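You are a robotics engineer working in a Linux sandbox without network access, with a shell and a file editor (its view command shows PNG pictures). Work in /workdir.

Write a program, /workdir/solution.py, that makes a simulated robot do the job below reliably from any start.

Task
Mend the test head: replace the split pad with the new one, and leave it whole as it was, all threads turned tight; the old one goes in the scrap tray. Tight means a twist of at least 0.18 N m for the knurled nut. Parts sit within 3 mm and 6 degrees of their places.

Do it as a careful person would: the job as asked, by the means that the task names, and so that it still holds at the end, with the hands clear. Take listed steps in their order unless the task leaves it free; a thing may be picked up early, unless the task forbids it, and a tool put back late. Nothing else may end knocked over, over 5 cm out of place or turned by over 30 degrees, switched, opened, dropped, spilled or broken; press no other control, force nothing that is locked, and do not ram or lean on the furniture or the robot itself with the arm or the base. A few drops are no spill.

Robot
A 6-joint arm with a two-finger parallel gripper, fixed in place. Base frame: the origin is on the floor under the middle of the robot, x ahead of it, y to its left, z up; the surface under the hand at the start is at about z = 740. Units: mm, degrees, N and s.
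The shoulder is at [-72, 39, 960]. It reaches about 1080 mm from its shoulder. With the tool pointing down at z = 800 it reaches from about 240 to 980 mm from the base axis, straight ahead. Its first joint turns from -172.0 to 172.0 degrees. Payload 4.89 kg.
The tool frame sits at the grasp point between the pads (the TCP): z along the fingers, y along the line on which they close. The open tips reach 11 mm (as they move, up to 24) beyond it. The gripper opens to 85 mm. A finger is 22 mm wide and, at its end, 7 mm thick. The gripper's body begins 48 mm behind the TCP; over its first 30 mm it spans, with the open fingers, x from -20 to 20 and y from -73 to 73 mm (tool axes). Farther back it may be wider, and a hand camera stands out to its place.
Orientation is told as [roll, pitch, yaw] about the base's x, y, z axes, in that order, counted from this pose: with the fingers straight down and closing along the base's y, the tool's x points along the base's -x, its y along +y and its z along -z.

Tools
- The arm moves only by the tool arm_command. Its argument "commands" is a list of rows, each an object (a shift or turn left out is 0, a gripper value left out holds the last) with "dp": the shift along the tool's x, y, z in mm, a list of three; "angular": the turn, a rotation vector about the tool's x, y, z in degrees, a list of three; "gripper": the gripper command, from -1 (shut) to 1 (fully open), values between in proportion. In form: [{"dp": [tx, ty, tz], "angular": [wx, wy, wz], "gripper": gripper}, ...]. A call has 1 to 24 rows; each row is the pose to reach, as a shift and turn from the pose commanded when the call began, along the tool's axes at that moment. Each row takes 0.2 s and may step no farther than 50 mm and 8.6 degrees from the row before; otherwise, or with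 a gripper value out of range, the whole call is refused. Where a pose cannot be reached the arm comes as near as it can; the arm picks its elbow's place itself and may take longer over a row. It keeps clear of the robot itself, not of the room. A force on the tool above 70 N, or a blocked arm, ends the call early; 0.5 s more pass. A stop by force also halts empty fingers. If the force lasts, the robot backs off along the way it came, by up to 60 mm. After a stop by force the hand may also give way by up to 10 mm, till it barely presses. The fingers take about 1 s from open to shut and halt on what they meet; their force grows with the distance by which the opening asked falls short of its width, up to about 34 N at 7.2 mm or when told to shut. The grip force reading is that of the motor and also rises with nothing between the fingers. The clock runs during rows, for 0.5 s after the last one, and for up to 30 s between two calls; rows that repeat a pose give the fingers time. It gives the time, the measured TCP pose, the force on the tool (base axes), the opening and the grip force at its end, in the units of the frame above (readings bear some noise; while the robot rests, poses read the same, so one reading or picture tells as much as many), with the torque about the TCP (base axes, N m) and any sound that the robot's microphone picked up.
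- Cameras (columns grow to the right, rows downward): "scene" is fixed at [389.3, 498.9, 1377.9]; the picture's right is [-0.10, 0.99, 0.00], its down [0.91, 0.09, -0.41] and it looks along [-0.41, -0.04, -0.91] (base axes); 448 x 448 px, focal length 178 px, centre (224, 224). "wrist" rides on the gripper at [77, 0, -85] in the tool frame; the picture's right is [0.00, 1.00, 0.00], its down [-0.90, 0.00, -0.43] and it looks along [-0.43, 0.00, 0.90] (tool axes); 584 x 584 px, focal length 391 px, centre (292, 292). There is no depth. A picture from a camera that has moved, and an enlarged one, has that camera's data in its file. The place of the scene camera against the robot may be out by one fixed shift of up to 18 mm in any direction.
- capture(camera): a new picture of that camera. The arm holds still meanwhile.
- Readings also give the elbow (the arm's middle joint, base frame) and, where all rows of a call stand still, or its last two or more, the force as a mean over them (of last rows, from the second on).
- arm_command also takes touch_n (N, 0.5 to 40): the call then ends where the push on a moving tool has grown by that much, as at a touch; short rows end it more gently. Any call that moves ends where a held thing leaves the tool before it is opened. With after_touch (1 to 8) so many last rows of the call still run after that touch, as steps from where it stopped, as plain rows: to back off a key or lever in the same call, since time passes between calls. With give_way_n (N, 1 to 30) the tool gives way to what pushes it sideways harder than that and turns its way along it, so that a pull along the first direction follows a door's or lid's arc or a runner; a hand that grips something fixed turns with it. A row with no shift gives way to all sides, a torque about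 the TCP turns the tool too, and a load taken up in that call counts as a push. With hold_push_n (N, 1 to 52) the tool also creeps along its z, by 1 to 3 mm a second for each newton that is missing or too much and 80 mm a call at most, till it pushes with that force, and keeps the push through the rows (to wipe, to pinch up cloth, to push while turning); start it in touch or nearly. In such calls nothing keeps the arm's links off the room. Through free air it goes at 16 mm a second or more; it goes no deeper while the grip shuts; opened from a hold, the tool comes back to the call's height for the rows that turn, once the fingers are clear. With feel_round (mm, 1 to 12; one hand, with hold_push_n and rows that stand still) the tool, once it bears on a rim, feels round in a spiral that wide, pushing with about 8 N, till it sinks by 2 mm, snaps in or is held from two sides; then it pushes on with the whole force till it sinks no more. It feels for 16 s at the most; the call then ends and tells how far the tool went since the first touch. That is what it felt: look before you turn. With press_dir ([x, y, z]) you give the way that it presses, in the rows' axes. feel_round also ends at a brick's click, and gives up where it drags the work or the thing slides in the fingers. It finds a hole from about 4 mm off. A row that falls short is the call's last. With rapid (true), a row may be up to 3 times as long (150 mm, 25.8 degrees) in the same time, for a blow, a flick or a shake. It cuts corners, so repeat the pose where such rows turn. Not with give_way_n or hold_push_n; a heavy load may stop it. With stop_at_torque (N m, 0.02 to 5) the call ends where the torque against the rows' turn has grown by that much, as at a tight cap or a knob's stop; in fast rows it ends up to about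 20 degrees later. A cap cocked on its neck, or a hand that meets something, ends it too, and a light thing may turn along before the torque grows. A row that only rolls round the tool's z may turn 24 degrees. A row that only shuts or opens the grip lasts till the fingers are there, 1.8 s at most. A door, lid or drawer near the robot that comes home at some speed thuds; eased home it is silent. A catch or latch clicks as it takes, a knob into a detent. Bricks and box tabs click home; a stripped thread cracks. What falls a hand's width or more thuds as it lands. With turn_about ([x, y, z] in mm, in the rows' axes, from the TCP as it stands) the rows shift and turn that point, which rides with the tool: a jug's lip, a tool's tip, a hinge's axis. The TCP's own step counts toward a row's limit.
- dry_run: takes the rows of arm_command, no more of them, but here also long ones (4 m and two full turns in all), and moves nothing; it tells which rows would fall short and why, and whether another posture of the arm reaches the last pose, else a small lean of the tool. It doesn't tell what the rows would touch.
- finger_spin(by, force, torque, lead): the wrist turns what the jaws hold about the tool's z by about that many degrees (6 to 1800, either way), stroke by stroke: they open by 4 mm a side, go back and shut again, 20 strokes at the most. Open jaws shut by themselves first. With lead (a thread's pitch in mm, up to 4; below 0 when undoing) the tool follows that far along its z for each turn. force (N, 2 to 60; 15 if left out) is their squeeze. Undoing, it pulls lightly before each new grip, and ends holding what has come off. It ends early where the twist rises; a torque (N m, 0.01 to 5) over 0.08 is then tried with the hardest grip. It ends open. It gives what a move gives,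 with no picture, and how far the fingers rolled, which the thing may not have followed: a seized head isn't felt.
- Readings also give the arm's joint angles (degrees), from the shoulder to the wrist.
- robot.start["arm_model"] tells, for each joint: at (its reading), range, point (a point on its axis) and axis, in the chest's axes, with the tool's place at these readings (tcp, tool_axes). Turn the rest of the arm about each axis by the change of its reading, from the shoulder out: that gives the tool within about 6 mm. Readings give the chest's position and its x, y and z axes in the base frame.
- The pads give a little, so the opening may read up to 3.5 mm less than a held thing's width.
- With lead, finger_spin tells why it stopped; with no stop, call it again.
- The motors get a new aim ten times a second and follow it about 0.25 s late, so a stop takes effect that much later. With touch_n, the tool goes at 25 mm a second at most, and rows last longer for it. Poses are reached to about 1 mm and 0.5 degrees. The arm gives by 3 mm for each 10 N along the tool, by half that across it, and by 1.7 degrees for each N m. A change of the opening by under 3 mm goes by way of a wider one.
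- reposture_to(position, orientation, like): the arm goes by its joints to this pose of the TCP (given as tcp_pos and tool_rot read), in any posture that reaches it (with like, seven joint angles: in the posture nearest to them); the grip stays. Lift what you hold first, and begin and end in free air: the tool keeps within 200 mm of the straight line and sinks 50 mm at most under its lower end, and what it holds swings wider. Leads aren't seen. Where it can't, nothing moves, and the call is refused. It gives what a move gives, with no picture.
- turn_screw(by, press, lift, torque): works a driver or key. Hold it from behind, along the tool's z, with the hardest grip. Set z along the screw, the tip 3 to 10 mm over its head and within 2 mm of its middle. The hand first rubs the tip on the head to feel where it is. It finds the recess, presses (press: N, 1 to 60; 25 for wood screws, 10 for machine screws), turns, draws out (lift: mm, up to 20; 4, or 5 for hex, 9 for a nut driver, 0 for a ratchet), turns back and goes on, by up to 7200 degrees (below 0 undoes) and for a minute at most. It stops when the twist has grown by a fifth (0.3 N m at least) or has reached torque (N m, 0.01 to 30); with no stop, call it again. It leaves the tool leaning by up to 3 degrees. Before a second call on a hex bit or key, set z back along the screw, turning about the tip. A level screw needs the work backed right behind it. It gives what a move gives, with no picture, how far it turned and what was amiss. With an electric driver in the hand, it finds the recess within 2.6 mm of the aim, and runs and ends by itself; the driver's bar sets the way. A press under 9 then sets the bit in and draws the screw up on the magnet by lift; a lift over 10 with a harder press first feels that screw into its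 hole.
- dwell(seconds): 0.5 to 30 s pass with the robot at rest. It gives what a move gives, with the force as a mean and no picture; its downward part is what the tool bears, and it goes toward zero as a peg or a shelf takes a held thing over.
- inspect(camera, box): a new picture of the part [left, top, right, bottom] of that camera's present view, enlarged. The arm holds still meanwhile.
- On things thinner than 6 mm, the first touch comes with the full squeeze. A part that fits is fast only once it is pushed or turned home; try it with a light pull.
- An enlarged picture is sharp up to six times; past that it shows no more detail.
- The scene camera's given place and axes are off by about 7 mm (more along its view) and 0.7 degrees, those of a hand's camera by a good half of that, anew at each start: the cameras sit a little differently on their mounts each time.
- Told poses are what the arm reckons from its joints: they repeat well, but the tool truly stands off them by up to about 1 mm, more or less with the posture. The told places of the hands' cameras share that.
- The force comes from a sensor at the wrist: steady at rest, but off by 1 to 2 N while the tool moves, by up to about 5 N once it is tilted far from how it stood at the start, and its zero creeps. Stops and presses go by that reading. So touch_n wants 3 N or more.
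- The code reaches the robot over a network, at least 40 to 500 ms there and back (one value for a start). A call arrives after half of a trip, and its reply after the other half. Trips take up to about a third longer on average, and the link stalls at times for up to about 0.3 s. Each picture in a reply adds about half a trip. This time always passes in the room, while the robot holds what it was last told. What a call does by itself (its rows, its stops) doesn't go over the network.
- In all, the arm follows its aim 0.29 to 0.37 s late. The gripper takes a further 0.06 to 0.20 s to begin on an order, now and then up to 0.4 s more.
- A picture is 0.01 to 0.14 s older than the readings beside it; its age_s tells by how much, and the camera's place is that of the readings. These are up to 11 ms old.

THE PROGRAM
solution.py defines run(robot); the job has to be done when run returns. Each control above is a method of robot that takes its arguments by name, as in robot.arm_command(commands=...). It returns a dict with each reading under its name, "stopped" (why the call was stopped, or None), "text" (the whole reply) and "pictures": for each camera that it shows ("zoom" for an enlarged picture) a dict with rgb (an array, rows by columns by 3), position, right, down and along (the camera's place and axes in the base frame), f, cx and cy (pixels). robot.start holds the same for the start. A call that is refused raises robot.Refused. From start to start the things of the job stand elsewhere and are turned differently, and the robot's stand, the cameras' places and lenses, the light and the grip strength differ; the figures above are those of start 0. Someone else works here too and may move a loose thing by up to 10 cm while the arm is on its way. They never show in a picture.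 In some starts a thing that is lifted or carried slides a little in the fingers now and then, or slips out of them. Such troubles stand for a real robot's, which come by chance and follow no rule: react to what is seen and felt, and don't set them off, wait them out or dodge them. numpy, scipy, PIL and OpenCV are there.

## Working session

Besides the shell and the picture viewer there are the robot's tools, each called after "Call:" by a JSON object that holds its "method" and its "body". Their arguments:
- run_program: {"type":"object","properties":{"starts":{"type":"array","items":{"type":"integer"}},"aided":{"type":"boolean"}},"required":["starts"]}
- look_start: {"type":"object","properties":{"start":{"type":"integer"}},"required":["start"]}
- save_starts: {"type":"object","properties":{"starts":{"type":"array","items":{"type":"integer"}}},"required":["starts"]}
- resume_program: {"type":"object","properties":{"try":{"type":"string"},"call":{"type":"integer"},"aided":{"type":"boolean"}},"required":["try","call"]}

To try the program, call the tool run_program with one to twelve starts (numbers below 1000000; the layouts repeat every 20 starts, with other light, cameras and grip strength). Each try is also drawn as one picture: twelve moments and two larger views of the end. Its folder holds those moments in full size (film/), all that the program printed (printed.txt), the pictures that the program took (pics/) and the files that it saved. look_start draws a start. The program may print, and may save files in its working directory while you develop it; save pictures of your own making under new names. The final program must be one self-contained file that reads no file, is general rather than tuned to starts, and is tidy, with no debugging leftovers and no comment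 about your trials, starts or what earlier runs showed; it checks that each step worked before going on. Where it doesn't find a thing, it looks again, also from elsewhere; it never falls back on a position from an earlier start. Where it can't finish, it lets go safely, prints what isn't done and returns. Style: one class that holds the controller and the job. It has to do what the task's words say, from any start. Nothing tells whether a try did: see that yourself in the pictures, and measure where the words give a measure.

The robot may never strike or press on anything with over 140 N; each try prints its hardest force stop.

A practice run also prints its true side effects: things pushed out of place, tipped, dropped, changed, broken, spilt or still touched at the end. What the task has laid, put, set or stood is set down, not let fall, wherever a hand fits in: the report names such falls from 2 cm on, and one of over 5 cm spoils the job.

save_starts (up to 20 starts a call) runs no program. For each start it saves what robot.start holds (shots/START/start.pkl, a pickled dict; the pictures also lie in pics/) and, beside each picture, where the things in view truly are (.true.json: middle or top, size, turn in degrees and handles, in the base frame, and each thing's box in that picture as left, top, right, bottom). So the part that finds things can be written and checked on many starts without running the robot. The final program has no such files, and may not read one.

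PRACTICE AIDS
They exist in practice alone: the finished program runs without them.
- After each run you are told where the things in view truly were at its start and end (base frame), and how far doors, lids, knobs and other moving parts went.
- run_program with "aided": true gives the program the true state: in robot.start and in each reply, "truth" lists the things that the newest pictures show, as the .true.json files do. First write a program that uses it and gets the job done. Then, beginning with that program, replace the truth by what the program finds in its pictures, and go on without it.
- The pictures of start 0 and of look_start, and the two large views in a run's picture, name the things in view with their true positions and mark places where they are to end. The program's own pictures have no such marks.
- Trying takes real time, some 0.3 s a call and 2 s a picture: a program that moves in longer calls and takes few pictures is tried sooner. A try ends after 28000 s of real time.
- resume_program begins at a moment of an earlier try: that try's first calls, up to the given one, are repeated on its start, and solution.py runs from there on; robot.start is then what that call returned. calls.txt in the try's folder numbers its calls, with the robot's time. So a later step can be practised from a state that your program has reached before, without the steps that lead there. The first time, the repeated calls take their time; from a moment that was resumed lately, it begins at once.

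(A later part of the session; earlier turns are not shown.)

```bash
            batch, rows, angular = poses[first:first + 24], [], np.zeros(3)
            for p, R in batch:
                vector = self.turn_vector(self.R.T @ R)
                if np.linalg.norm(vector - angular) > 180:
                    vector *= 1 - 360 / np.linalg.norm(vector)
                angular = vector
                rows.append({"dp": (self.R.T @ (p - self.p)).round(3).tolist(), "angular": angular.round(3).tolist()})
            if opening is not None:
                rows[0]["gripper"] = float(np.clip(opening / WIDE * 2 - 1, -1, 1))
            self.reading = self.robot.arm_command(commands=rows, **options)
            stopped = self.reading["stopped"]
            if stopped and "on the row's line" in stopped:
                way = batch[-1][0] - self.p
                self.p = self.p + way * ((self.measured()[0] - self.p) @ way) / max(way @ way, 1e-9)
            else:
                self.p, self.R = self.measured() if stopped else batch[-1]
            self.check_hold()
            if stopped:
                return stopped
        return None

    def check_hold(self):
        """Notes where the held part is, and notices when the fingers have lost it."""
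        if self.held:
            name, (p, R) = self.held.name, self.measured()
            self.at[name] = self.pose(p + R @ self.held.p, R @ self.held.R)
            if self.reading["opening"] < 8 or "left the tool" in (self.reading["stopped"] or ""):
                self.held = None
                raise self.Retry(f"the {name} slipped out of the fingers")

    def move(self, p, R=None, step=40.0, rest=0, **options):
        R = self.R if R is None else R
        return self.follow(self.line(self.p, self.R, p, R, step) + [(p, R)] * rest, **options)

    def touch(self, p, step=2.0, force=4.0):
        """Goes toward p till something is felt; tells whether it was."""
        return bool(self.move(p, step=step, touch_n=force))

    def rolled(self, angle, rise=0.0, step=22.5):
        """The poses of a roll about the tool's z, clockwise from above, with a steady rise."""
        n = int(np.ceil(abs(angle) / step)) or 1
        return [(self.p + UP * rise * k / n, self.R @ self.turn(UP * angle * k / n)) for k in range(1, n + 1)]

    def fingers(self, opening):
        if opening > SHUT:
            self.held = None
        self.follow([(self.p, self.R)], opening)

    def travel(self, p, R, opening=None):
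        """Up, across and down to a pose in free air, no higher than the things between require."""
        widest = max(self.reading["opening"], opening or 0)
        levels = np.arange(max(self.p[2], p[2]), max(self.p[2], p[2], self.bench + 320) + 1, 12)
        for level in levels:
            over = [np.r_[end[:2], level] for end in (self.p, p)]
            if self.hand_room([(over[0], self.R)] + self.line(over[0], self.R, over[1], R, 15), widest) > 10:
                break
        stops = [(self.p, self.R)]
        if level > self.p[2] + 1:
            stops.append((self.within_reach(over[0], self.R), self.R))
        if level > p[2] + 1:
            stops.append((self.within_reach(over[1], R), R))
        poses = []
        for start, end in zip(stops, stops[1:] + [(p, R)]):
            poses += self.line(*start, *end) + [end]
        stopped = self.follow(poses, opening)
        if stopped:
            raise self.Retry(f"a move was cut short ({stopped})")
        self.trim()

    def trim(self):
        """In free air, draws the reckoned command toward the measured pose, so it can't drift."""
        p, R = self.measured()
        self.p = self.p + 0.5 * (p - self.p)
        self.R = self.turn(0.5 * self.turn_vector(R @ self.R.T)) @ self.R

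    # ------------------------------------------------------------------ pictures

    def eye(self, view, mount=None):
        """Sets the true place of a view's camera."""
        mount = self.mount if mount is None else mount
        view.p, view.R = view.told.p + view.told.R @ mount[:3], view.told.R @ self.turn(mount[3:6])
        return view

    @staticmethod
    def project(view, points):
        local = (points - view.p) @ view.R
        return local[..., :2] / np.maximum(local[..., 2:], 1.0) * view.f + view.centre

    @staticmethod
    def cast(view, pixels, z):
        """Where the rays through these pixels meet the level z."""
        rays = np.c_[(pixels - view.centre) / view.f, np.ones(len(pixels))] @ view.R.T
        return view.p + rays * ((z - view.p[2]) / np.minimum(rays[:, 2:], -0.05))

    @staticmethod
    def sample(image, pixels):
        return cv2.remap(image, pixels.astype(np.float32), None, cv2.INTER_LINEAR)

    def develop(self, picture):
        """A picture with its camera, its colours, its edges and the part that the hand leaves open."""
        told = self.pose(picture["position"], np.transpose([picture[key] for key in ("right", "down", "along")]))
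        view = self.eye(SimpleNamespace(told=told, f=picture["f"], tool=self.pose(*self.measured()),
                                        centre=np.array([picture["cx"], picture["cy"]]) - 0.5))
        view.rgb = cv2.GaussianBlur(np.asarray(picture["rgb"], np.float32), (0, 0), 1.0)
        view.hsv = cv2.cvtColor(view.rgb * self.gain / 255, cv2.COLOR_RGB2HSV)
        view.hsv[..., 0] = (view.hsv[..., 0] + 40) % 360 - 40
        view.tone = 22 * np.sqrt(view.rgb + 10)
        view.edges = self.edge_field(view.tone)
        half, tip = self.reading["opening"] / 2, self.tip(self.reading["opening"])
        view.open = np.ones(view.rgb.shape[:2], np.uint8)
        for side in (-1, 1):
            self.hide(view, view.open, [(sign * x, side * y, z) for sign in (-1, 1) for x, y, z in (
                (11.5, half, tip + 0.5), (11.5, half + 10, tip + 0.5), (20, half + 38, tip - 45),
                (20, 78, -60), (20, half, -60))])
        return view

    def hide(self, view, mask, points):
        """Clears from the mask what lies behind these points of the tool's frame."""
        pixels = self.project(view, view.tool.p + np.array(points) @ view.tool.R.T)
        cv2.fillConvexPoly(mask, cv2.convexHull(pixels.round().astype(np.int32)), 0)

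    def edge_field(self, tone):
        """Thin edges as vectors of twice their normal's angle, at most 1 long."""
        tone = cv2.GaussianBlur(tone, (0, 0), 0.8)
        gy, gx = np.gradient(tone, axis=(0, 1))
        double = np.stack([(gx * gx - gy * gy).mean(-1), 2 * (gx * gy).mean(-1)], -1)
        power = np.linalg.norm(double, axis=-1)
        angle = np.arctan2(double[..., 1], double[..., 0]) / 2
        normal = np.stack([np.cos(angle), np.sin(angle)], -1)
        pixels = np.stack(np.meshgrid(*map(np.arange, power.shape[::-1])), -1)
        ridge = (power >= self.sample(power, pixels + normal)) & (power >= self.sample(power, pixels - normal))
        return (double * (ridge / (power + 4 + 6 * np.median(power)))[..., None]).astype(np.float32)

    @staticmethod
    def coloured(view, colour):
        low, high = np.transpose(COLOURS[colour])
        return ((view.hsv >= low) & (view.hsv <= high)).all(-1).astype(np.uint8) & view.open

    def balance(self, view):
        """Takes the camera's colour cast from the bench mat."""
        mat = (np.abs(view.hsv[..., 0] - 168) < 32) & (view.hsv[..., 1] > 0.15) & (view.hsv[..., 2] > 0.25)
        if mat.mean() > 0.1:
            gain = MAT_TINT / np.median(view.rgb[mat], axis=0)
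            self.gain = (gain / gain[1]).astype(np.float32)

    def capture(self):
        """A whole wrist picture, which also goes into the map of the bench."""
        view = self.develop(self.robot.capture(camera="wrist")["pictures"]["wrist"])
        if self.held:
            self.hide(view, view.open, self.held_points())
        pixels = self.project(view, np.dstack([self.grid, np.full(self.mat.shape, self.bench)]))
        seen = self.sample(cv2.erode(view.open, np.ones((9, 9)), borderValue=0), pixels) > 0
        self.bare[seen] = self.sample(cv2.medianBlur(self.coloured(view, "mat"), 5), pixels)[seen] > 0
        self.mat |= cv2.morphologyEx(self.bare.astype(np.uint8), cv2.MORPH_OPEN, np.ones((5, 5))) > 0
        known = self.mat.copy()
        for thing, half in ((self.head, HEAD_BODY[0][:2]), (self.tray, TRAY_HALF)):
            if thing:
                known |= (np.abs((self.grid - thing.p[:2]) @ thing.R[:2, :2]) < np.add(half, 20)).all(-1)
        self.beyond = self.depth(~known) - self.depth(known)
        return view

    def depth(self, region):
        return cv2.distanceTransform(region.astype(np.uint8), cv2.DIST_L2, 5) * self.cell

    def zoom(self, point, radius):
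        """An enlarged wrist picture of what lies within radius of a point."""
        start, (p, R) = self.first_view, self.measured()
        as_at_start = start.tool.p + start.tool.R @ R.T @ (point - p)
        size = len(start.rgb)
        half = int(np.clip(radius * start.f / max((as_at_start - start.p) @ start.R[:, 2], 1), size / 12, size / 2))
        u, v = (int(c) for c in np.clip(self.project(start, as_at_start), half, size - half))
        reply = self.robot.inspect(camera="wrist", box=[u - half, v - half, u + half, v + half])
        return self.develop(reply["pictures"]["zoom"])

    def look_from(self, point, height, yaw=None):
        """Brings the camera about this high over a point, which then shows clear of the fingers."""
        R = self.axes(self.easy_yaw(point) if yaw is None else yaw) @ TOOL_DOWN
        p = point - R[:, 0] * (77 - 0.2 * height) + UP * (height - 85)
        opening = None if self.held else WIDE
        while self.hand_room([(p, R)], opening) < 15:
            p = p + UP * 15
        self.travel(self.within_reach(p, R), R, opening)

    def easy_yaw(self, p):
        """The yaw nearest to the present one that leaves the wrist some play at p."""
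        mid = self.mid_yaw(p)
        return np.clip(self.split(self.p, self.R)[1], mid - STROKE / 2, mid + STROKE / 2)

    # ------------------------------------------------------------------ fitting outlines

    @staticmethod
    def inside(shape, points):
        x, y, z = np.moveaxis(points, -1, 0)
        within = (z > 0.05) & (z < shape.height - 0.05)
        if shape.profile:
            radii, heights = np.transpose(shape.profile)
            r = np.hypot(x, y)
            return within & (r > shape.bore + 0.05) & (r < np.interp(z, heights, radii) - 0.05)
        for along, radius in shape.holes:
            within &= np.hypot(x - along, y) > radius + 0.05
        return within & (np.abs(x) < shape.half[0] - 0.05) & (np.abs(y) < shape.half[1] - 0.05)

    @staticmethod
    def curves(shape, eye):
        """Rows of point and tangent along a shape's creases and along its contour as seen from eye."""
        def circle(x, radius, z):
            a = np.linspace(0, 2 * np.pi, int(20 + 2 * radius), endpoint=False)
            return np.c_[x + radius * np.cos(a), radius * np.sin(a), z + 0 * a, -np.sin(a), np.cos(a), 0 * a]

        def segment(a, b, spacing):
            way = np.subtract(b, a)
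            length = np.linalg.norm(way)
            t = np.arange(spacing / 2, length, spacing)[:, None] / length
            return np.c_[a + t * way, np.tile(way / length, (len(t), 1))]

        if not shape.profile:
            corners = np.array([(1, 1), (-1, 1), (-1, -1), (1, -1), (1, 1)]) * shape.half
            return np.vstack([curve for z in (0, shape.height) for curve in
                              [circle(x, radius, z) for x, radius in shape.holes]
                              + [segment((*a, z), (*b, z), 3) for a, b in zip(corners, corners[1:])]])
        profile = np.array([(shape.bore, 0), *shape.profile, (shape.bore, shape.height)])
        normals = np.diff(profile, axis=0)[:, ::-1] * (1, -1)
        normals /= np.linalg.norm(normals, axis=1, keepdims=True)
        found = [circle(0, shape.bore, 0), circle(0, shape.bore, shape.height)]
        for (r, z), (r2, z2), below, above in zip(profile[1:], profile[2:], normals, normals[1:]):
            ring = circle(0, r, z)
            sight = np.c_[ring[:, :2] @ eye[:2] / r - r, eye[2] - ring[:, 2]]
            found.append(ring[(below @ above < 0.8) | ((sight @ below) * (sight @ above) < 0)])
            graze = (r - above[1] * (eye[2] - z) / max(above[0], 1e-6)) / max(np.hypot(*eye[:2]), 1e-6)
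            if above[0] > 0.1 and abs(graze) < 1:
                for a in np.arctan2(eye[1], eye[0]) + np.arccos(graze) * np.array([-1, 1]):
                    found.append(segment((r * np.cos(a), r * np.sin(a), z), (r2 * np.cos(a), r2 * np.sin(a), z2), 1.5))
        return np.vstack(found)

    def outline(self, view, model, pose):
        """The edge points and tangents of a model, a list of (shape, offset), that the view shows."""
        eye = pose.R.T @ (view.p - pose.p)
        rows = np.vstack([self.curves(shape, eye - offset) + np.r_[offset, 0, 0, 0] for shape, offset in model])
        sight = eye - rows[:, :3]
        sight /= np.linalg.norm(sight, axis=1, keepdims=True)
        rays = rows[:, None, :3] + sight[:, None] * np.r_[0.4, 0.8, 1.4, 2:46:2][:, None]
        rows = rows[~np.any([self.inside(shape, rays - offset) for shape, offset in model], axis=(0, 2))]
        points, tangents = pose.p + rows[:, :3] @ pose.R.T, rows[:, 3:] @ pose.R.T
        shown = self.sample(view.open, self.project(view, points)[None])[0] > 0
        return points[shown], tangents[shown]

    def trace(self, view, points, tangents):
        pixels = self.project(view, points)
        normals = (self.project(view, points + 0.1 * tangents) - pixels)[:, ::-1] * (1, -1)
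        return pixels, normals / np.maximum(np.linalg.norm(normals, axis=1, keepdims=True), 1e-9)

    def snap(self, view, pixels, normals, reach):
        """For each pixel, the offset along its normal to the likeliest edge, and that edge's weight."""
        steps = np.arange(-np.ceil(reach) - 3, np.ceil(reach) + 3.1, 0.5)
        across = pixels[:, None] + normals[:, None] * steps[:, None]
        along = (normals[:, ::-1] * (1, -1))[:, None]
        tones = np.mean([self.sample(view.tone, across + along * k) for k in (-1.5, 0, 1.5)], axis=0)
        slope = np.sqrt(((tones[:, 4:] - tones[:, :-4]) ** 2).mean(-1)) / 2
        left, mid, right, steps = slope[:, :-2], slope[:, 1:-1], slope[:, 2:], steps[3:-3]
        merit = ((mid >= left) & (mid > right)) * np.sqrt(mid) * mid / (mid + 2) * np.exp(-0.5 * (steps / reach) ** 2)
        best = np.arange(len(pixels)), merit.argmax(1)
        bend = np.minimum(left[best] + right[best] - 2 * mid[best], -1e-6)
        offsets = steps[best[1]] + np.clip(0.25 * (left[best] - right[best]) / bend, -0.5, 0.5)
        return offsets, (merit[best] > 0) * mid[best] ** 2 / (mid[best] ** 2 + 2.5)

    def refine(self, view, model, pose, moves, turns, slack):
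        """Draws the model onto the picture's edges; support is the share of its outline that is seen."""
        scale = view.f / np.linalg.norm(pose.p - view.p)
        near = max(0.35 * scale, 1.2)
        for reach in np.maximum(slack * scale * np.array([1, 1, 0.7, 0.5, 0.35, 0.25, 0.25]), 1.5 * near):
            points, tangents = self.outline(view, model, pose)
            if len(points) < 25:
                return self.pose(pose.p, pose.R, support=0.0)
            pixels, normals = self.trace(view, points, tangents)
            offsets, weights = self.snap(view, pixels, normals, reach)
            flows = list(moves) + [np.cross(np.radians(axis), points - pose.p) for axis in turns]
            slopes = np.transpose([((self.project(view, points + 0.1 * flow) - pixels) * normals).sum(1) * 10
                                   for flow in flows])
            change = np.zeros(len(flows))
            for spread in reach * np.array([1, 0.5, 0.3, 0.3]):
                w = weights / (1 + ((offsets - slopes @ change) / spread) ** 2) ** 2
                change = np.linalg.solve(slopes.T * w @ slopes + np.eye(len(flows)) * 0.01 * scale ** 2,
                                         slopes.T @ (w * offsets))
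            spin = change[len(moves):] @ np.reshape(turns, (-1, 3))
            pose = self.pose(pose.p + change[:len(moves)] @ np.array(moves), self.turn(spin) @ pose.R)
        fits = weights * np.exp(-((offsets - slopes @ change) / near) ** 2)
        return self.pose(pose.p, pose.R, support=fits.mean())

    def match(self, view, model, guesses, span, moves=(EX, EY), turns=()):
        """The model's best pose, sought within span of the guesses along the first two moves."""
        scale = view.f / np.linalg.norm(guesses[0].p - view.p)
        ticks = np.linspace(-span, span, 21)
        shifts = (ticks[:, None, None] * moves[0] + ticks[:, None] * moves[1]).reshape(-1, 3)
        field = cv2.GaussianBlur(view.edges, (0, 0), max(0.06 * span * scale, 1.2))
        rough = []
        for guess in guesses:
            points, tangents = self.outline(view, model, guess)
            if len(points) >= 25:
                nx, ny = self.trace(view, points, tangents)[1].T
                found = self.sample(field, self.project(view, points + shifts[:, None]))
                scores = (found[..., 0] * (nx * nx - ny * ny) + found[..., 1] * 2 * nx * ny).mean(1)
                rough.append(self.pose(guess.p + shifts[scores.argmax()], guess.R, score=scores.max()))
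        fine = [self.refine(view, model, pose, moves, turns, max(0.15 * span, 1.2))
                for pose in sorted(rough, key=lambda pose: -pose.score)[:3]]
        return max(fine, key=lambda pose: pose.support, default=self.pose(guesses[0].p, guesses[0].R, support=0.0))

    def match_part(self, view, name, *search):
        """As match, for one part; support is nil where the part's colour isn't there."""
        shape, colour, _ = PARTS[name]
        pose = self.match(view, [(shape, np.zeros(3))], *search)
        if pose.support:
            pixels = self.project(view, self.outline(view, [(shape, np.zeros(3))], pose)[0])
            body = cv2.fillConvexPoly(np.zeros_like(view.open), cv2.convexHull(pixels.astype(np.int32)), 1) & view.open
            pose.support *= (self.coloured(view, colour) & body).sum() > 0.3 * body.sum()
        return pose

    def patches(self, view, colour, height, least, most):
        """Patches of a colour, with mat beside them, whose length and width lie between these."""
        mask = cv2.morphologyEx(self.coloured(view, colour), cv2.MORPH_OPEN, np.ones((3, 3)))
        mask = cv2.morphologyEx(mask, cv2.MORPH_CLOSE, np.ones((5, 5)))
        mat, found = self.coloured(view, "mat"), []
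        for contour in cv2.findContours(mask, cv2.RETR_EXTERNAL, cv2.CHAIN_APPROX_SIMPLE)[0]:
            ground = self.cast(view, contour[:, 0], self.bench + height)[:, :2].astype(np.float32)
            middle, size, yaw = cv2.minAreaRect(ground)
            size, yaw = (size, yaw) if size[0] >= size[1] else (size[::-1], yaw + 90)
            if np.less(size, least).any() or np.greater(size, most).any():
                continue
            rim = cv2.drawContours(np.zeros_like(mask), [contour], 0, 1, 15) > mask
            if mat[rim].mean() > 0.15 and cv2.contourArea(ground) > 0.3 * size[0] * size[1]:
                found.append(self.pose((*middle, self.bench), self.axes(yaw), size=size))
        return found

    # ------------------------------------------------------------------ finding things

    def search(self, point, near=True):
        """Whole pictures of the bench at a point, and then farther and farther round it."""
        point = np.r_[point[:2], self.bench]
        if near:
            self.look_from(point, 260)
            yield self.capture()
        for radius, count, swing in ((0, 1, 40), (0, 1, -60), (220, 6, 0), (480, 8, 0)):
            for k in range(count):
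                aim = point + self.axes(self.bearing(point) + 360 * k / count)[:, 0] * radius
                if 330 < np.linalg.norm(aim[:2]) < 1050:
                    self.look_from(aim, 460, self.mid_yaw(aim) + swing)
                    yield self.capture()

    @staticmethod
    def head_model(names):
        return [(PARTS[name][0], np.array([PARTS[name][2], 0, PARTS[name][0].seat], float)) for name in names]

    def find_head(self):
        model = self.head_model((*NUTS, "holder", "nose"))
        ahead = self.p * 700 / np.linalg.norm(self.p[:2])
        hints = self.patches(self.first_view, "blue", 50, (120, 50), (300, 220))
        for view in self.search(hints[0].p if hints else ahead, near=False):
            self.balance(view)
            for patch in self.patches(view, "blue", 60, (115, 40), (300, 220)):
                guesses = [self.pose(patch.p, self.axes(yaw)) for yaw in range(-90, 90, 5)]
                head = self.match(view, model, guesses, 45, (EX, EY), (UP,))
                close = self.zoom(head.p + UP * HOLDER.seat, 95)
                sight = (close.p - head.p - UP * HOLDER.seat) / (close.p[2] - head.p[2] - HOLDER.seat)
                guesses = [self.pose(head.p + sight * rise, head.R) for rise in range(-30, 31, 6)]
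                head = self.match(close, model, guesses, 10, (EX, EY, sight), (UP,))
                if head.support > 0.45:
                    return head
        raise self.Unfinished("the test head was not found")

    def set_head(self, p, R):
        self.head, self.bench = self.pose(p, R), p[2]
        self.at.update({name: self.pose(self.seat(name), R) for name in PARTS if name != "new pad"})

    def calibrate(self):
        """Finds the head's exact pose and the camera's true mount, from five sides and one touch."""
        whole, rounds = self.head_model((*NUTS, "holder", "nose")), self.head_model((*NUTS, "nose"))
        sightings = []
        for swing, back, side, height in ((0, 20, 0, 250), (-125, 45, 0, 175), (-50, 35, 25, 185),
                                          (35, -10, 0, 180), (125, 45, -20, 175)):
            R = self.axes(self.mid_yaw(self.head.p) + swing) @ TOOL_DOWN
            self.travel(self.within_reach(self.head.p + R @ [back, side, -height], R), R, WIDE)
            view = self.zoom(self.head.p + UP * NOSE.seat, 80)
            seen = self.match(view, whole, [self.head], 12, (EX, EY, UP), (UP,))
            if seen.support > 0.4:
                points, tangents = self.outline(view, rounds, seen)
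                local = (points - seen.p) @ seen.R
                tops = local[:, 2] > NUT.seat + NUT.height - 0.1
                pixels, normals = self.trace(view, points[tops], tangents[tops])
                offsets, weights = self.snap(view, pixels, normals, 3)
                sightings.append((view, local[tops], pixels + normals * offsets[:, None], normals * weights[:, None]))
        if len(sightings) < 4:
            raise self.Retry("the test head was not seen clearly")
        self.adjust(sightings, None)
        top = self.seat(NUTS[0]) + UP * (NUT.height + self.tip(SHUT))
        self.travel(top + UP * 20, self.R, SHUT)
        if not self.touch(top - UP * 12, step=1.5):
            raise self.Retry("the nut was not felt where it was seen")
        self.move(self.p - UP * 1.2, rest=1)
        felt = self.bench + self.measured()[0][2] - top[2]
        self.move(self.p + UP * 20)
        self.adjust(sightings, felt)

    def adjust(self, sightings, bench):
        """Fits mount and head to the sighted edges; the height of the bench is used if it was felt."""
        def misses(x):
            edges = [((self.project(self.eye(view, x), x[6:9] + local @ self.axes(x[9]).T) - pixels) * normals).sum(1)
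                     for view, local, pixels, normals in sightings]
            return np.concatenate(edges + [x[:3] * 0.05, [0 if bench is None else 30 * (x[8] - bench)]])

        start = np.r_[self.mount, self.head.p, self.bearing(self.head.R[:, 0])]
        fit = least_squares(misses, least_squares(misses, start).x, loss="cauchy", f_scale=0.6)
        if np.median(np.abs(fit.fun)) > 1.2:
            raise self.Retry("the views of the test head disagree")
        self.mount = fit.x[:6]
        self.eye(self.first_view)
        self.set_head(fit.x[6:9], self.axes(fit.x[9]))

    def find_tray(self):
        for view in self.search((self.tray or self.head).p, near=bool(self.tray)):
            trays = self.patches(view, "red", TRAY_RIM - 2, (108, 88), (138, 120))
            if trays:
                self.tray = min(trays, key=lambda tray: np.linalg.norm(tray.p - self.head.p))
                return view
        raise self.Unfinished("the scrap tray was not found")

    def in_tray(self, p):
        return bool(self.tray) and (np.abs((p - self.tray.p) @ self.tray.R)[:2] < np.subtract(TRAY_HALF, 8)).all()

    def see_on_head(self, name):
        """The part's pose on its stud, or None if it isn't there."""
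        shape, seat = PARTS[name][0], self.seat(name)
        R = self.axes(self.easy_yaw(seat)) @ TOOL_DOWN
        self.travel(np.r_[seat[:2], self.bench + 165], R, WIDE)
        view = self.zoom(seat + UP * shape.height, shape.half[0] + 20)
        guesses = [self.pose(seat + UP * rise, self.head.R) for rise in np.arange(-1, shape.entry - shape.seat, 1.5)]
        pose = self.match_part(view, name, guesses, 1.5, (R[:, 1], UP))
        return pose if pose.support > 0.4 else None

    def see_lying(self, name, point):
        """The part's pose where it lies near a point, whichever way up, or None if it isn't there."""
        shape = PARTS[name][0]
        ground = self.bench + TRAY_FLOOR * self.in_tray(point)
        view = self.zoom(np.r_[point[:2], ground + shape.height / 2], shape.half[0] + 22)
        found = []
        for tilt in shape.rests:
            lowest = min(self.axes(0, tilt)[2] @ (r, 0, z) for r, z in shape.profile or [(0, 0)])
            yaws = range(0, 180, 4) if shape is HOLDER else range(0, 360, 10) if tilt % 180 else [0]
            guesses = []
            for yaw in yaws:
                R = self.axes(yaw, tilt)
                guesses.append(self.pose((*(point - R[:, 2] * shape.height / 2)[:2], ground - lowest), R))
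            found.append(self.match_part(view, name, guesses, 12, (EX, EY), (UP,) * (len(yaws) > 1)))
        pose = max(found, key=lambda pose: pose.support)
        return pose if pose.support > 0.45 else None

    def locate(self, name):
        """Looks for a part where it was last known and then all round, and notes its pose."""
        shape, colour, _ = PARTS[name]
        last = self.at.get(name, self.head)
        pose = self.see_on_head(name) if name in self.at and np.linalg.norm(last.p - self.seat(name)) < 70 else None
        others = [other.p for key, other in self.at.items() if key != name and PARTS[key][1] == colour]
        sizes = ((120, 35), (155, 65)) if shape is HOLDER else ((12, 7), (52, 48))
        for view in () if pose else self.search(last.p, near=name in self.at):
            patches = self.patches(view, colour, shape.height * 0.7, *sizes)
            for patch in sorted(patches, key=lambda patch: np.linalg.norm(patch.p - last.p))[:6]:
                if not pose and all(np.linalg.norm(patch.p - other) > 12 for other in others):
                    pose = self.see_lying(name, patch.p)
            if pose:
                break
        if not pose:
            raise self.Unfinished(f"the {name} was not found")
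        if shape is HOLDER and pose.R[:, 0] @ last.R[:, 0] < 0:
            pose.R = pose.R @ self.axes(180)
        self.at[name] = pose
        return pose

    def see_held(self):
        """Measures how the held part sits in the fingers."""
        name, (p, R) = self.held.name, self.measured()
        shape = PARTS[name][0]
        waist, axes = p + R @ (self.held.p + self.held.R[:, 2] * shape.waist), R @ self.held.R
        view = self.zoom(waist, 75 if shape is HOLDER else 34)
        turns = (R[:, 1], R[:, 2]) if shape is HOLDER else (R[:, 1],)
        for span, swing in ((4, 6), (14, 36)):
            tilted = [self.turn(R[:, 1] * angle) @ axes for angle in range(-swing, swing + 1, 3)]
            guesses = [self.pose(waist - each[:, 2] * shape.waist, each) for each in tilted]
            pose = self.match_part(view, name, guesses, span, (R[:, 0], R[:, 2], R[:, 1]), turns)
            if pose.support > 0.6:
                break
        if pose.support < 0.4:
            self.fingers(SHUT)
            raise self.Retry(f"the {name} sits askew in the fingers")
        self.held = self.pose(R.T @ (pose.p - p), R.T @ pose.R, name=name)

    # ------------------------------------------------------------------ handling parts

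    def grip_point(self, shape, pose, R):
        """Where the TCP goes to take a part that stands or lies at pose with the tool turned to R."""
        slant, upright = abs(R[2, 0]), self.tilt(pose.R) < 10
        waist = pose.p + pose.R[:, 2] * shape.waist
        depth = (shape.waist - shape.floor - 11 * slant) / -R[2, 2] if upright else 4.0
        depth = min(depth, (waist[2] - self.bench - 1.3 - 11 * slant) / -R[2, 2])
        return waist + R[:, 2] * (depth - self.tip(shape.width))

    def grasp(self, name, R, point):
        """Goes down over a part from just above it, shuts the fingers and checks their width."""
        shape, pose = PARTS[name][0], self.at[name]
        if self.touch(point, step=5, force=6) and np.linalg.norm(self.p - point) > 2.5:
            raise self.Retry(f"the fingers met something on their way round the {name}")
        self.fingers(SHUT)
        if not shape.width - 3 < self.reading["opening"] < 2 * shape.half[1] + 2:
            self.fingers(2 * shape.half[1] + 14)
            raise self.Retry(f"the fingers missed the {name}")
        axes = pose.R
        if shape is not HOLDER:
            axes = axes @ self.axes(self.bearing(axes.T @ R[:, 1]) - 90)
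        self.held = self.pose(R.T @ (pose.p - self.p), R.T @ axes, name=name)

    def grasp_on_head(self, name, yaw=None):
        shape, pose = PARTS[name][0], self.at[name]
        if yaw is None:
            yaw = self.holder_yaw() if shape is HOLDER else self.easy_yaw(pose.p)
        R = self.axes(yaw) @ TOOL_DOWN
        point = self.grip_point(shape, pose, R)
        self.travel(np.r_[point[:2], max(self.bench + 160, point[2] + 25)], R, shape.width + 16)
        self.grasp(name, R, point)

    def holder_yaw(self):
        """The yaw across the head that suits the wrist best."""
        mid = self.mid_yaw(self.head.p)
        return mid + (self.bearing(self.head.R[:, 0]) - mid + 90) % 180 - 90

    def choose(self, options, opening, skip=None):
        """Of (cost, p, R), the cheapest tool pose with room round the hand that the arm reaches."""
        rated = []
        for cost, p, R in options:
            room = self.hand_room([(p, R), (p - R[:, 2] * 35, R)], opening, skip)
            if room > -3:
                rated.append((cost + 40 * max(0, 14 - room), p, R))
        for _, p, R in sorted(rated, key=lambda option: option[0]):
            if self.reaches(p, R) and self.reaches(p + UP * 40, R):
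                return p, R
        raise self.Retry("the hand has no room there")

    def pick_up(self, name):
        """Takes a part from the bench; one that isn't upright is taken so that it can be righted."""
        shape, pose = PARTS[name][0], self.at[name]
        tilt, opening = self.tilt(pose.R), shape.width + 18
        wish = self.mid_yaw(pose.p) + STROKE / 2 if shape is NUT else self.easy_yaw(pose.p)
        if shape is HOLDER:
            flip = self.holder_yaw() - self.bearing(self.head.R[:, 0])
            wish = self.bearing(pose.R[:, 0]) + flip
            grips = [(wish + turn, lean, turn + 12 * abs(lean)) for turn in (0, 180) for lean in (0, -10, 10, -25, 25)]
        elif tilt < 10:
            grips = [(wish + turn, lean, 0.3 * abs(turn) + 12 * abs(lean))
                     for turn in range(-180, 180, 15) for lean in (0, -7, 7, -16, 16, -28, 28)]
        elif tilt > 170:
            opening = 2 * shape.half[1] + 14
            grips = [(yaw, lean, abs(lean + 55)) for yaw in range(0, 360, 15) for lean in (-55, 30, -25, 0)]
        else:
            toward = self.bearing(pose.R[:, 2])
            grips = [(toward + 180 * (lean < 0), lean, abs(min(tilt, 90) - (35 if lean < 0 else 65) - abs(lean)))
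                     for lean in (-58, -45, -25, -10, 0, 15, 32)]
        options = []
        for yaw, lean, cost in grips:
            R = self.axes(yaw, lean) @ TOOL_DOWN
            options.append((cost, self.grip_point(shape, pose, R), R))
        point, R = self.choose(options, opening, name)
        self.travel(point - R[:, 2] * 35, R, opening)
        view = self.zoom(pose.p + pose.R[:, 2] * shape.height / 2, shape.half[0] + 16)
        pose = self.match_part(view, name, [pose], 6)
        if pose.support < 0.35:
            raise self.Retry(f"the {name} is no longer where it was seen")
        self.at[name] = pose
        self.grasp(name, R, self.grip_point(shape, pose, R))
        self.move(self.p + UP * 25, step=15)

    def placing(self, foot, yaw, tilt=0.0):
        """The tool pose that puts the held part's foot there, upright unless a tilt is given."""
        R = self.axes(yaw, tilt) @ self.held.R.T
        return foot - R @ self.held.p, R

    def held_lean(self):
        """How far the tool leans toward its camera when the held part is upright."""
        x, _, z = self.held.R[:, 2]
        return np.degrees(np.arctan2(-x, -z))

    def free_spots(self, radius):
        """Bare places on the bench for a part of this radius, the handiest first."""
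        clear = self.depth(self.bare) - radius
        for name, pose in self.at.items():
            if name != self.held.name:
                out = np.abs((self.grid - pose.p[:2]) @ self.axes(self.bearing(pose.R[:, 1]) - 90)[:2, :2])
                clear = np.minimum(clear, np.linalg.norm(np.maximum(out - PARTS[name][0].half, 0), axis=-1) - radius)
        out = np.linalg.norm(self.grid, axis=-1)
        merit = (5 * np.minimum(clear, 55) + np.minimum(-self.beyond, 110)
                 - np.abs(np.linalg.norm(self.grid - self.head.p[:2], axis=-1) - 150) - 0.2 * out)
        merit[(clear < 15) | (out < 400) | (out > 820)] = -np.inf
        while np.isfinite(merit.max()):
            spot = self.grid[np.unravel_index(merit.argmax(), merit.shape)]
            merit[np.linalg.norm(self.grid - spot, axis=-1) < 60] = -np.inf
            yield np.r_[spot, self.bench]

    def set_down(self, foot):
        """Lowers the held part onto this spot by feel and lets go; tells whether the spot was free."""
        name = self.held.name
        shape, lean = PARTS[name][0], self.held_lean()
        tilt = (lean - np.clip(lean, -62, 36)) * np.sign(self.held.R[1, 1])
        wish = self.bearing(self.at[name].R[:, 1]) - 90
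        opening = self.reading["opening"] + 14
        foot = foot + UP * shape.half[0] * abs(np.sin(np.radians(tilt)))
        raised = foot + UP * (TRAY_RIM + 6)
        p, R = self.choose([(abs(turn), *self.placing(raised, wish + turn, tilt)) for turn in range(-180, 180, 15)],
                           opening)
        self.travel(p, R)
        down = p + foot - raised
        if self.touch(down + UP * 7, step=5, force=5) or self.touch(down - UP * 12):
            if self.p[2] - down[2] < 12:
                self.fingers(opening)
                self.move(self.p - R[:, 2] * 35, step=15)
                return True
        self.move(p)
        return False

    def park(self):
        for _, spot in zip(range(4), self.free_spots(PARTS[self.held.name][0].half[0])):
            if self.set_down(spot):
                return
        raise self.Retry("no free place was found on the bench")

    def lift_off(self, name):
        """Draws the held part straight up, clear of the head."""
        shape = PARTS[name][0]
        rise = self.bench + shape.entry + 6 - self.at[name].p[2]
        if self.touch(self.p + UP * rise, step=3, force=35 if shape is NOSE else 12):
            self.fingers(shape.width + 14)
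            raise self.Retry(f"the {name} does not come off")

    def lower_onto_head(self, name):
        """Feeds the held part onto its stud, feeling round for it where it doesn't go on at once."""
        shape, seat = PARTS[name][0], self.seat(name)
        yaw = self.mid_yaw(seat) + STROKE / 2 if shape is NUT else self.easy_yaw(seat)
        if shape is HOLDER:
            yaw = self.holder_yaw() + 180 * (self.held.R[1, 1] < 0)
        rest = seat + UP * THREAD_START * (shape is NUT)
        over = np.r_[seat[:2], self.bench + shape.entry + 4]
        self.travel(*self.placing(over + UP * 12, yaw))
        misses = [np.zeros(3)] * 2 + [self.axes(135 * k)[:, 0] * (0.9 + 0.15 * k) for k in range(10)]
        for miss in misses:
            self.see_held()
            self.move(*self.placing(over + miss, yaw), step=5, rest=1, touch_n=6)
            self.trim()
            self.move(*self.placing(over + miss - UP * 2, yaw))
            felt = self.touch(self.placing(rest + miss - UP * 5, yaw)[0], force=5)
            if felt and self.at[name].p[2] - rest[2] < (4 if shape is NOSE else 1.7):
                return
            self.move(self.placing(over + UP * 4, yaw)[0], step=8, rest=1)
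        raise self.Retry(f"the {name} does not go onto its stud")

    def press_nose(self):
        """Pushes the held nose home and tries it with a light pull."""
        for force in (14, 24, 34):
            self.follow([(self.p, self.R)] * 8, hold_push_n=force)
            self.p = np.r_[self.p[:2], self.measured()[0][2]]
            home = self.p
            self.move(home, rest=2)
            for rise in (1.0, 1.6, 2.2, 2.8):
                self.move(home + UP * rise, rest=2)
                if self.push() < self.idle_push - 2:
                    self.move(home)
                    return
            self.move(home)
        raise self.Retry("the nose does not hold on its pin")

    # ------------------------------------------------------------------ nuts

    def regrip_nut(self, name, yaw):
        """Lets go of a nut on its stud, rolls back to this yaw and takes it again."""
        self.fingers(NUT.width + 10)
        self.follow(self.rolled(self.split(self.p, self.R)[1] - yaw))
        self.trim()
        R = self.axes(yaw) @ TOOL_DOWN
        self.move(self.grip_point(NUT, self.at[name], R), R)
        self.grasp(name, R, self.p)

    def note_nut(self, name, rise):
        self.at[name] = self.pose(self.seat(name) + UP * np.clip(rise, 0, THREAD_START), self.head.R)

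    def undo_nut(self, name):
        """Turns a nut off, stroke by stroke, till it follows a light pull; it is then still held."""
        start = self.mid_yaw(self.seat(name)) - STROKE / 2
        rise = self.at[name].p[2] - self.seat(name)[2]
        self.note_nut(name, rise)
        self.grasp_on_head(name, start)
        for _ in range(16):
            poses = self.rolled(-STROKE, PITCH * STROKE / 360)
            p, R = poses[-1]
            if self.follow(poses + [(p + UP * 3.5, R)] * 3, stop_at_torque=1.5):
                self.fingers(NUT.width + 10)
                raise self.Retry(f"the {name} does not turn")
            if self.measured()[0][2] - p[2] > 2.3 and self.push() > self.idle_push - 2.5:
                if not self.touch(self.p + UP * 4, step=1.5):
                    return
            self.move(p)
            rise += PITCH * STROKE / 360
            self.held = None
            self.note_nut(name, rise)
            self.regrip_nut(name, start)
        raise self.Retry(f"the {name} does not come off its thread")

    def start_nut(self, name):
        """Gives the held nut its first half turn, about its own axis and pressing lightly."""
        foot, yaw = self.p + self.R @ self.held.p, self.bearing(self.R @ self.held.R[:, 0])
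        self.follow([self.placing(foot - UP * (0.6 + PITCH * angle / 360), yaw - angle) for angle in range(8, 193, 8)],
                    stop_at_torque=2 * SNUG)
        self.held = None
        self.note_nut(name, THREAD_START - PITCH / 2)

    def run_nut_down(self, name):
        """Turns a started nut till it is snug; the fingers are round it."""
        start = self.mid_yaw(self.seat(name)) + STROKE / 2
        rise = self.at[name].p[2] - self.seat(name)[2]
        for _ in range(14):
            self.regrip_nut(name, start)
            snug = self.follow(self.rolled(STROKE, -PITCH * STROKE / 360 - 0.3), stop_at_torque=SNUG)
            rise -= PITCH * STROKE / 360
            self.held = None
            self.note_nut(name, rise)
            if snug:
                return
        raise self.Retry(f"the {name} turns without getting tight")

    def tighten(self, name):
        self.note_nut(name, 0)
        self.grasp_on_head(name, max(self.easy_yaw(self.seat(name)), self.mid_yaw(self.seat(name)) + 60))
        for _ in range(3):
            stopped = self.follow(self.rolled(66, step=2.75), stop_at_torque=TIGHT - self.twist())
            if stopped:
                break
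        self.fingers(NUT.width + 12)
        self.move(self.p + UP * 30, step=15)
        if "torque" not in (stopped or ""):
            raise self.Retry(f"the {name} is not tight yet")

    def twist(self):
        """The torque that already stands against tightening."""
        return float(np.clip(self.reading["torque"][2], 0, TIGHT - 0.05))

    # ------------------------------------------------------------------ the job

    def survey(self):
        self.balance(self.develop(self.robot.start["pictures"]["wrist"]))
        head = self.find_head()
        self.set_head(head.p, head.R)
        self.find_tray()
        self.calibrate()

    def remove(self, name, again):
        """Takes a part off the head; the split pad goes in the tray, the others on the bench."""
        scrap = name == "split pad"
        if again:
            pose = self.locate(name)
            if not self.on_head(name) and (not scrap or self.in_tray(pose.p)):
                return
        if not self.on_head(name):
            self.pick_up(name)
        else:
            self.undo_nut(name) if name in NUTS else self.grasp_on_head(name)
            self.lift_off(name)
        if not scrap:
            self.park()
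            return
        self.find_tray()
        if not self.set_down(np.r_[self.tray.p[:2], self.bench + TRAY_FLOOR]):
            raise self.Retry("the floor of the tray was not felt")
        self.find_tray()
        if not self.in_tray(self.locate(name).p):
            raise self.Retry("the split pad is not in the tray")

    def install(self, name):
        """Fetches a part, fits it on the head and checks by eye that it is seated."""
        shape = PARTS[name][0]
        self.locate(name)
        if self.on_head(name):
            self.grasp_on_head(name)
            if shape is NUT:
                self.held = None
            else:
                self.lift_off(name)
        else:
            self.pick_up(name)
        if self.held:
            self.see_held()
            if abs(self.held_lean()) > 10:
                self.park()
                raise self.Retry(f"the {name} was set down for a straighter grip")
            self.lower_onto_head(name)
            if shape is NOSE:
                self.press_nose()
            if shape is NUT:
                self.start_nut(name)
        if shape is NUT:
            self.run_nut_down(name)
        self.fingers(shape.width + 14)
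        self.move(np.r_[self.p[:2], self.bench + 160], step=15)
        pose = self.see_on_head(name)
        if not pose or abs(pose.p[2] - self.seat(name)[2]) > 2:
            raise self.Retry(f"the {name} is not seen on its seat")
        self.at[name] = self.pose(self.seat(name), self.head.R)

    def persist(self, step):
        """Runs step(again) till it goes through."""
        for attempt in range(ATTEMPTS):
            try:
                if attempt:
                    self.recover()
                return step(attempt > 0)
            except self.Retry as trouble:
                print(f"Trying again: {trouble}.")
        raise self.Unfinished("a step failed too often")

    def recover(self):
        """Gets the hand empty and into free air."""
        if self.held and self.on_head(self.held.name):
            shape = PARTS[self.held.name][0]
            if self.at[self.held.name].p[2] < self.bench + shape.entry - 2:
                self.fingers(shape.width + 14)
        if self.held:
            self.park()
        elif 8 < self.reading["opening"] and self.reading["grip_force"] > 5:
            self.fingers(self.reading["opening"] + 12)
        self.move(self.within_reach(self.p + UP * 30, self.R), step=15, rest=6)

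    def work(self):
        steps = [("find the test head and the tray", lambda again: self.survey()),
                 ("find the new pad", lambda again: self.locate("new pad"))]
        steps += [(f"take off the {name}", lambda again, name=name: self.remove(name, again))
                  for name in (*NUTS, "holder", "nose", "split pad")]
        steps += [(f"fit the {name}", lambda again, name=name: self.install(name))
                  for name in ("new pad", "nose", "holder", *NUTS)]
        steps += [(f"tighten the {name}", lambda again, name=name: self.tighten(name)) for name in NUTS[::-1]]
        self.first_view = self.develop(self.robot.start["pictures"]["wrist"])
        try:
            while steps:
                self.persist(steps[0][1])
                steps.pop(0)
            print("The test head is mended and the split pad is in the scrap tray.")
        except (self.Unfinished, self.robot.Refused) as trouble:
            print(f"Stopped: {trouble}. Not done: {'; '.join(label for label, _ in steps)}.")
        try:
            self.recover()
            self.travel(self.within_reach(np.r_[self.p[:2], self.bench + 260], self.R), self.R, WIDE)
        except (self.Retry, self.robot.Refused) as trouble:
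            print(f"The hand could not be drawn clear: {trouble}.")


def run(robot):
    Mender(robot).work()
E
python3 - <<'E'
import re
s=open('/workdir/core.py').read()
s=s.replace("""        self.R = self.turn(0.5 * self.turn_vector(R @ self.R.T)) @ self.R
""","""        self.R = self.turn(0.5 * self.turn_vector(R @ self.R.T)) @ self.R
        self.idle_push += 0.4 * (self.push() - self.idle_push)
""").replace('''"""In free air, draws the reckoned command toward the measured pose, so it can't drift."""''','''"""In free air, draws the reckoned command and the force's zero toward the readings."""''')
s=s.replace("""        self.bench = 740.0
""","""        self.idle_push = 0.0                            # the force sensor's zero
        self.bench = 740.0                              # a first guess, measured later
""")
s=s.replace("""        self.first_view = self.develop(self.robot.start["pictures"]["wrist"])
        try:""","        try:")
s=s.replace("""signed distance out of the bare mat
""","""signed distance out of the bare mat
        self.first_view = self.develop(robot.start["pictures"]["wrist"])
        self.balance(self.first_view)
""").replace("""        self.balance(self.develop(self.robot.start["pictures"]["wrist"]))
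""","")
s=s.replace("""            if mat[rim].mean() > 0.15""","""            if ground_colour[rim].mean() > 0.15""").replace("""        mat, found = self.coloured(view, "mat"), []""","""        ground_colour, found = self.coloured(view, "mat") | self.coloured(view, "red"), []""").replace("with mat beside them","with mat or tray beside them")
open('/workdir/core.py','w').write(s)
E
cat > dbg.py <<'E'


# ---- development hooks (not part of the final program)
import functools, time as _t
np.set_printoptions(suppress=True, precision=2, linewidth=200)
def _f(x):
    if isinstance(x, SimpleNamespace) and hasattr(x,'p') and not hasattr(x,'rgb'):
        return f"<{x.p} yaw{Mender.bearing(x.R[:,1])-90:.1f} tilt{Mender.tilt(x.R):.1f} s{getattr(x,'support',-1):.2f}>"
    if isinstance(x,(str,bool,int)) or x is None: return str(x)
    if isinstance(x,float): return f"{x:.2f}"
    if isinstance(x,np.ndarray) and x.size<=6: return str(x)
    return '.'
def _wrap(name, after=None, before=False):
    fn=getattr(Mender,name)
    def w(self,*a,**k):
        if before: print(f"[{self.reading['time_s']:.0f} c{_N[0]}] == {name}",*map(_f,a))
        r=fn(self,*a,**k)
        if not before: print(f"  [{self.reading['time_s']:.0f} c{_N[0]}] {name}",*map(_f,a),'->',_f(r),after(self,r,*a) if after else '')
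        return r
    setattr(Mender,name,w)
_N=[0]; _K=[0]
for _n in ('remove','install','tighten','recover','survey'): _wrap(_n,before=True)
_wrap('find_head'); _wrap('see_on_head',lambda s,r,n:(r.p-s.seat(n)) if r else ''); _wrap('see_lying'); _wrap('set_down')
_wrap('adjust',lambda s,r,*a:f"{s.mount} {_f(s.head)}")
_wrap('find_tray',lambda s,r:_f(s.tray)+str(np.array(s.tray.size)))
_wrap('see_held',lambda s,r:f"{s.held.p} lean {s.held_lean():.1f} s{_S[0]:.2f}")
_S=[0]
_match=Mender.match
def _m(self,view,model,*a):
    r=_match(self,view,model,*a); _S[0]=r.support
    if not hasattr(view,'k'): _K[0]+=1; view.k=_K[0]; view.best=-1
    if r.support>view.best:
        view.best=r.support
        im=np.clip(view.rgb,0,255).astype(np.uint8)[...,::-1].copy()
        pts=self.outline(view,model,r)[0]
        for u in (self.project(view,pts) if len(pts) else []): cv2.circle(im,(int(round(u[0])),int(round(u[1]))),2,(255,0,255),-1)
        cv2.putText(im,f"c{_N[0]} s{r.support:.2f}",(5,35),0,1.2,(0,255,255),3)
        cv2.imwrite(f"fit_{_N[0]:03d}.jpg",im)
    return r
Mender.match=_m
class _Spy:
    def __init__(s,r): s.r=r; s.start=r.start; s.Refused=r.Refused
    def __getattr__(s,n):
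        def call(**k):
            _N[0]+=1; o=getattr(s.r,n)(**k)
            if n=='arm_command':
                opt={a:round(b,2) for a,b in k.items() if a!='commands'}
                snd=[l for l in o['text'].split('\n') if 'sound' in l or 'heard' in l]
                if o['stopped'] or snd or 'stop_at_torque' in k or 'hold_push_n' in k:
                    print(f"      c{_N[0]} {opt} {o['tcp_pos']} {o['tool_rot']} F{o['force']} Tz{o['torque'][2]} op{o['opening']}",(o['stopped'] or '')[8:50],*snd)
            return o
        return call
def run(robot):
    Mender(_Spy(robot)).work()
E
cat core.py dbg.py > solution.py
cat > off1.py <<'E'
import pickle,time,os
exec(open('core.py').read()); exec(open('dbg.py').read())
os.makedirs('tmp',exist_ok=True)
for s in (0,10,11,15):
    st=pickle.load(open(f'shots/{s}/start.pkl','rb')); D=pickle.load(open(f'runs/008_start{s}/data.pkl','rb')); os.chdir('tmp')
    m=Mender(SimpleNamespace(start=st)); model=m.head_model((*NUTS,'holder','nose'))
    print(s,m.gain,[_f(p) for p in m.patches(m.first_view,"blue", 50, (120, 50), (300, 220))])
    t=time.time(); print(m.reaches(np.array([300,600,900.]),m.axes(190)@TOOL_DOWN),m.reaches(np.array([363,869,776.]),TOOL_DOWN),m.reaches(np.array([363,869,776.]),m.axes(70,-7)@TOOL_DOWN),time.time()-t)
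    for x in D:
        _N[0]+=1
        m.reading=dict(st,tcp_pos=x['tcp'],tool_rot=x['rot']); t=time.time(); v=m.develop(x['pic']); t1=time.time()-t
        if x['tag']=='over':
            for patch in m.patches(v,"blue", 60, (115, 40), (300, 220)):
                head=m.match(v,model,[m.pose(patch.p,m.axes(y)) for y in range(-90,90,5)],45,(EX,EY),(UP,)); print('  head',_f(patch),np.array(patch.size),_f(head))
            print('  tray',[(_f(p),np.array(p.size)) for p in m.patches(v,"red", TRAY_RIM - 2, (108, 88), (138, 120))],[p.p for p in m.patches(v,'orange',17,(12,7),(52,48))],len(m.patches(v,'grey',12,(12,7),(52,48))),round(t1,2),round(time.time()-t,2))
        if x['tag']=='cal': print('  cal',_f(m.match(v,model,[head],12,(EX,EY,UP),(UP,))))
    os.chdir('..')
E
python3 off1.py
```

```text
0 [1.   1.   0.97] ['<[202.23 671.17 740.  ] yaw-180.7 tilt0.0 s-1.00>']
False False False 0.011890649795532227
  head <[225.96 671.04 740.  ] yaw0.1 tilt0.0 s-1.00> [168.05 121.19] <[224.89 683.56 740.  ] yaw-0.4 tilt0.0 s0.68>
  tray [('<[457.38 636.92 740.  ] yaw7.3 tilt0.0 s-1.00>', array([124.07, 103.5 ]))] [array([350.29, 527.41, 740.  ])] 1 0.06 0.89
  head <[223.13 688.36 740.  ] yaw-180.2 tilt0.0 s-1.00> [154.74  91.1 ] <[223.99 688.31 740.  ] yaw-0.4 tilt0.0 s0.70>
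  tray [('<[455.3  644.74 740.  ] yaw7.5 tilt0.0 s-1.00>', array([126.23, 100.71]))] [array([347.4 , 538.44, 740.  ])] 1 0.05 0.86
  cal <[227.27 688.13 743.28] yaw-0.6 tilt0.0 s0.67>
  cal <[224.35 686.75 743.72] yaw-0.5 tilt0.0 s0.61>
  cal <[224.01 684.37 742.74] yaw-0.5 tilt0.0 s0.72>
  cal <[225.22 681.94 743.27] yaw-0.6 tilt0.0 s0.66>
  cal <[230.13 682.63 743.17] yaw-0.4 tilt0.0 s0.68>
10 [0.98 1.   1.05] ['<[193.64 708.21 740.  ] yaw-180.5 tilt0.0 s-1.00>']
False False False 0.011429786682128906
  head <[194.16 681.62 740.  ] yaw-206.5 tilt0.0 s-1.00> [192.98  94.8 ] <[179.29 680.86 740.  ] yaw-0.1 tilt0.0 s0.73>
  tray [('<[410.11 635.89 740.  ] yaw50.1 tilt0.0 s-1.00>', array([125.05, 100.18]))] [array([182.84, 770.21, 740.  ])] 3 0.04 0.84
  head <[172.77 685.68 740.  ] yaw-180.2 tilt0.0 s-1.00> [154.52  90.66] <[173.38 685.74 740.  ] yaw-0.1 tilt0.0 s0.70>
  tray [('<[402.44 644.04 740.  ] yaw50.2 tilt0.0 s-1.00>', array([121.34, 104.67]))] [array([173.74, 769.45, 740.  ])] 1 0.04 0.9
  cal <[176.49 688.75 740.09] yaw-0.0 tilt0.0 s0.68>
  cal <[174.83 685.88 740.03] yaw-0.2 tilt0.0 s0.61>
  cal <[175.72 683.14 739.63] yaw-0.2 tilt0.0 s0.69>
  cal <[178.67 682.53 740.  ] yaw-0.1 tilt0.0 s0.67>
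  cal <[181.8  685.99 739.98] yaw-0.1 tilt0.0 s0.66>
11 [1.   1.   1.06] []
False False False 0.012880802154541016
  head <[278.4  672.11 740.  ] yaw-180.9 tilt0.0 s-1.00> [157.51 120.61] <[278.17 684.5  740.  ] yaw-0.9 tilt0.0 s0.71>
  tray [('<[453.24 622.95 740.  ] yaw-264.3 tilt0.0 s-1.00>', array([123.29, 105.07]))] [array([363.29, 861.2 , 740.  ])] 3 0.04 0.84
  head <[274.63 688.87 740.  ] yaw-180.5 tilt0.0 s-1.00> [156.1   91.48] <[275.37 688.13 740.  ] yaw-0.6 tilt0.0 s0.67>
  tray [('<[450.94 630.28 740.  ] yaw-264.3 tilt0.0 s-1.00>', array([120.85, 105.23]))] [array([361.32, 870.54, 740.  ])] 1 0.04 0.9
  cal <[277.05 686.76 744.35] yaw-0.8 tilt0.0 s0.67>
  cal <[275.86 684.66 744.07] yaw-0.6 tilt0.0 s0.63>
  cal <[276.41 683.47 743.27] yaw-0.7 tilt0.0 s0.75>
  cal <[278.85 681.86 743.99] yaw-1.0 tilt0.0 s0.66>
  cal <[280.89 684.71 743.71] yaw-0.5 tilt0.0 s0.63>
15 [0.98 1.   1.02] ['<[353.13 525.66 740.  ] yaw0.1 tilt0.0 s-1.00>', '<[225.07 542.38 740.  ] yaw-180.0 tilt0.0 s-1.00>']
False False False 0.011864900588989258
  head <[278.07 527.41 740.  ] yaw-180.1 tilt0.0 s-1.00> [157.15  90.34] <[277.3  536.42 740.  ] yaw0.0 tilt0.0 s0.63>
  tray [('<[495.75 595.32 740.  ] yaw-180.1 tilt0.0 s-1.00>', array([125.49, 101.51]))] [array([440.18, 385.49, 740.  ])] 1 0.03 0.82
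  head <[279.64 538.8  740.  ] yaw-180.1 tilt0.0 s-1.00> [154.18  90.3 ] <[279.39 538.91 740.  ] yaw-0.0 tilt0.0 s0.64>
  tray [('<[498.26 599.11 740.  ] yaw0.2 tilt0.0 s-1.00>', array([125.84,  99.15]))] [array([442.88, 389.16, 740.  ])] 1 0.03 0.83
  cal <[280.47 538.3  740.73] yaw-0.3 tilt0.0 s0.65>
  cal <[277.77 537.96 741.25] yaw-0.1 tilt0.0 s0.56>
  cal <[277.56 536.67 740.27] yaw-0.0 tilt0.0 s0.68>
  cal <[277.47 534.27 740.57] yaw-0.2 tilt0.0 s0.68>
  cal <[281.63 534.01 740.84] yaw-0.1 tilt0.0 s0.60>
```

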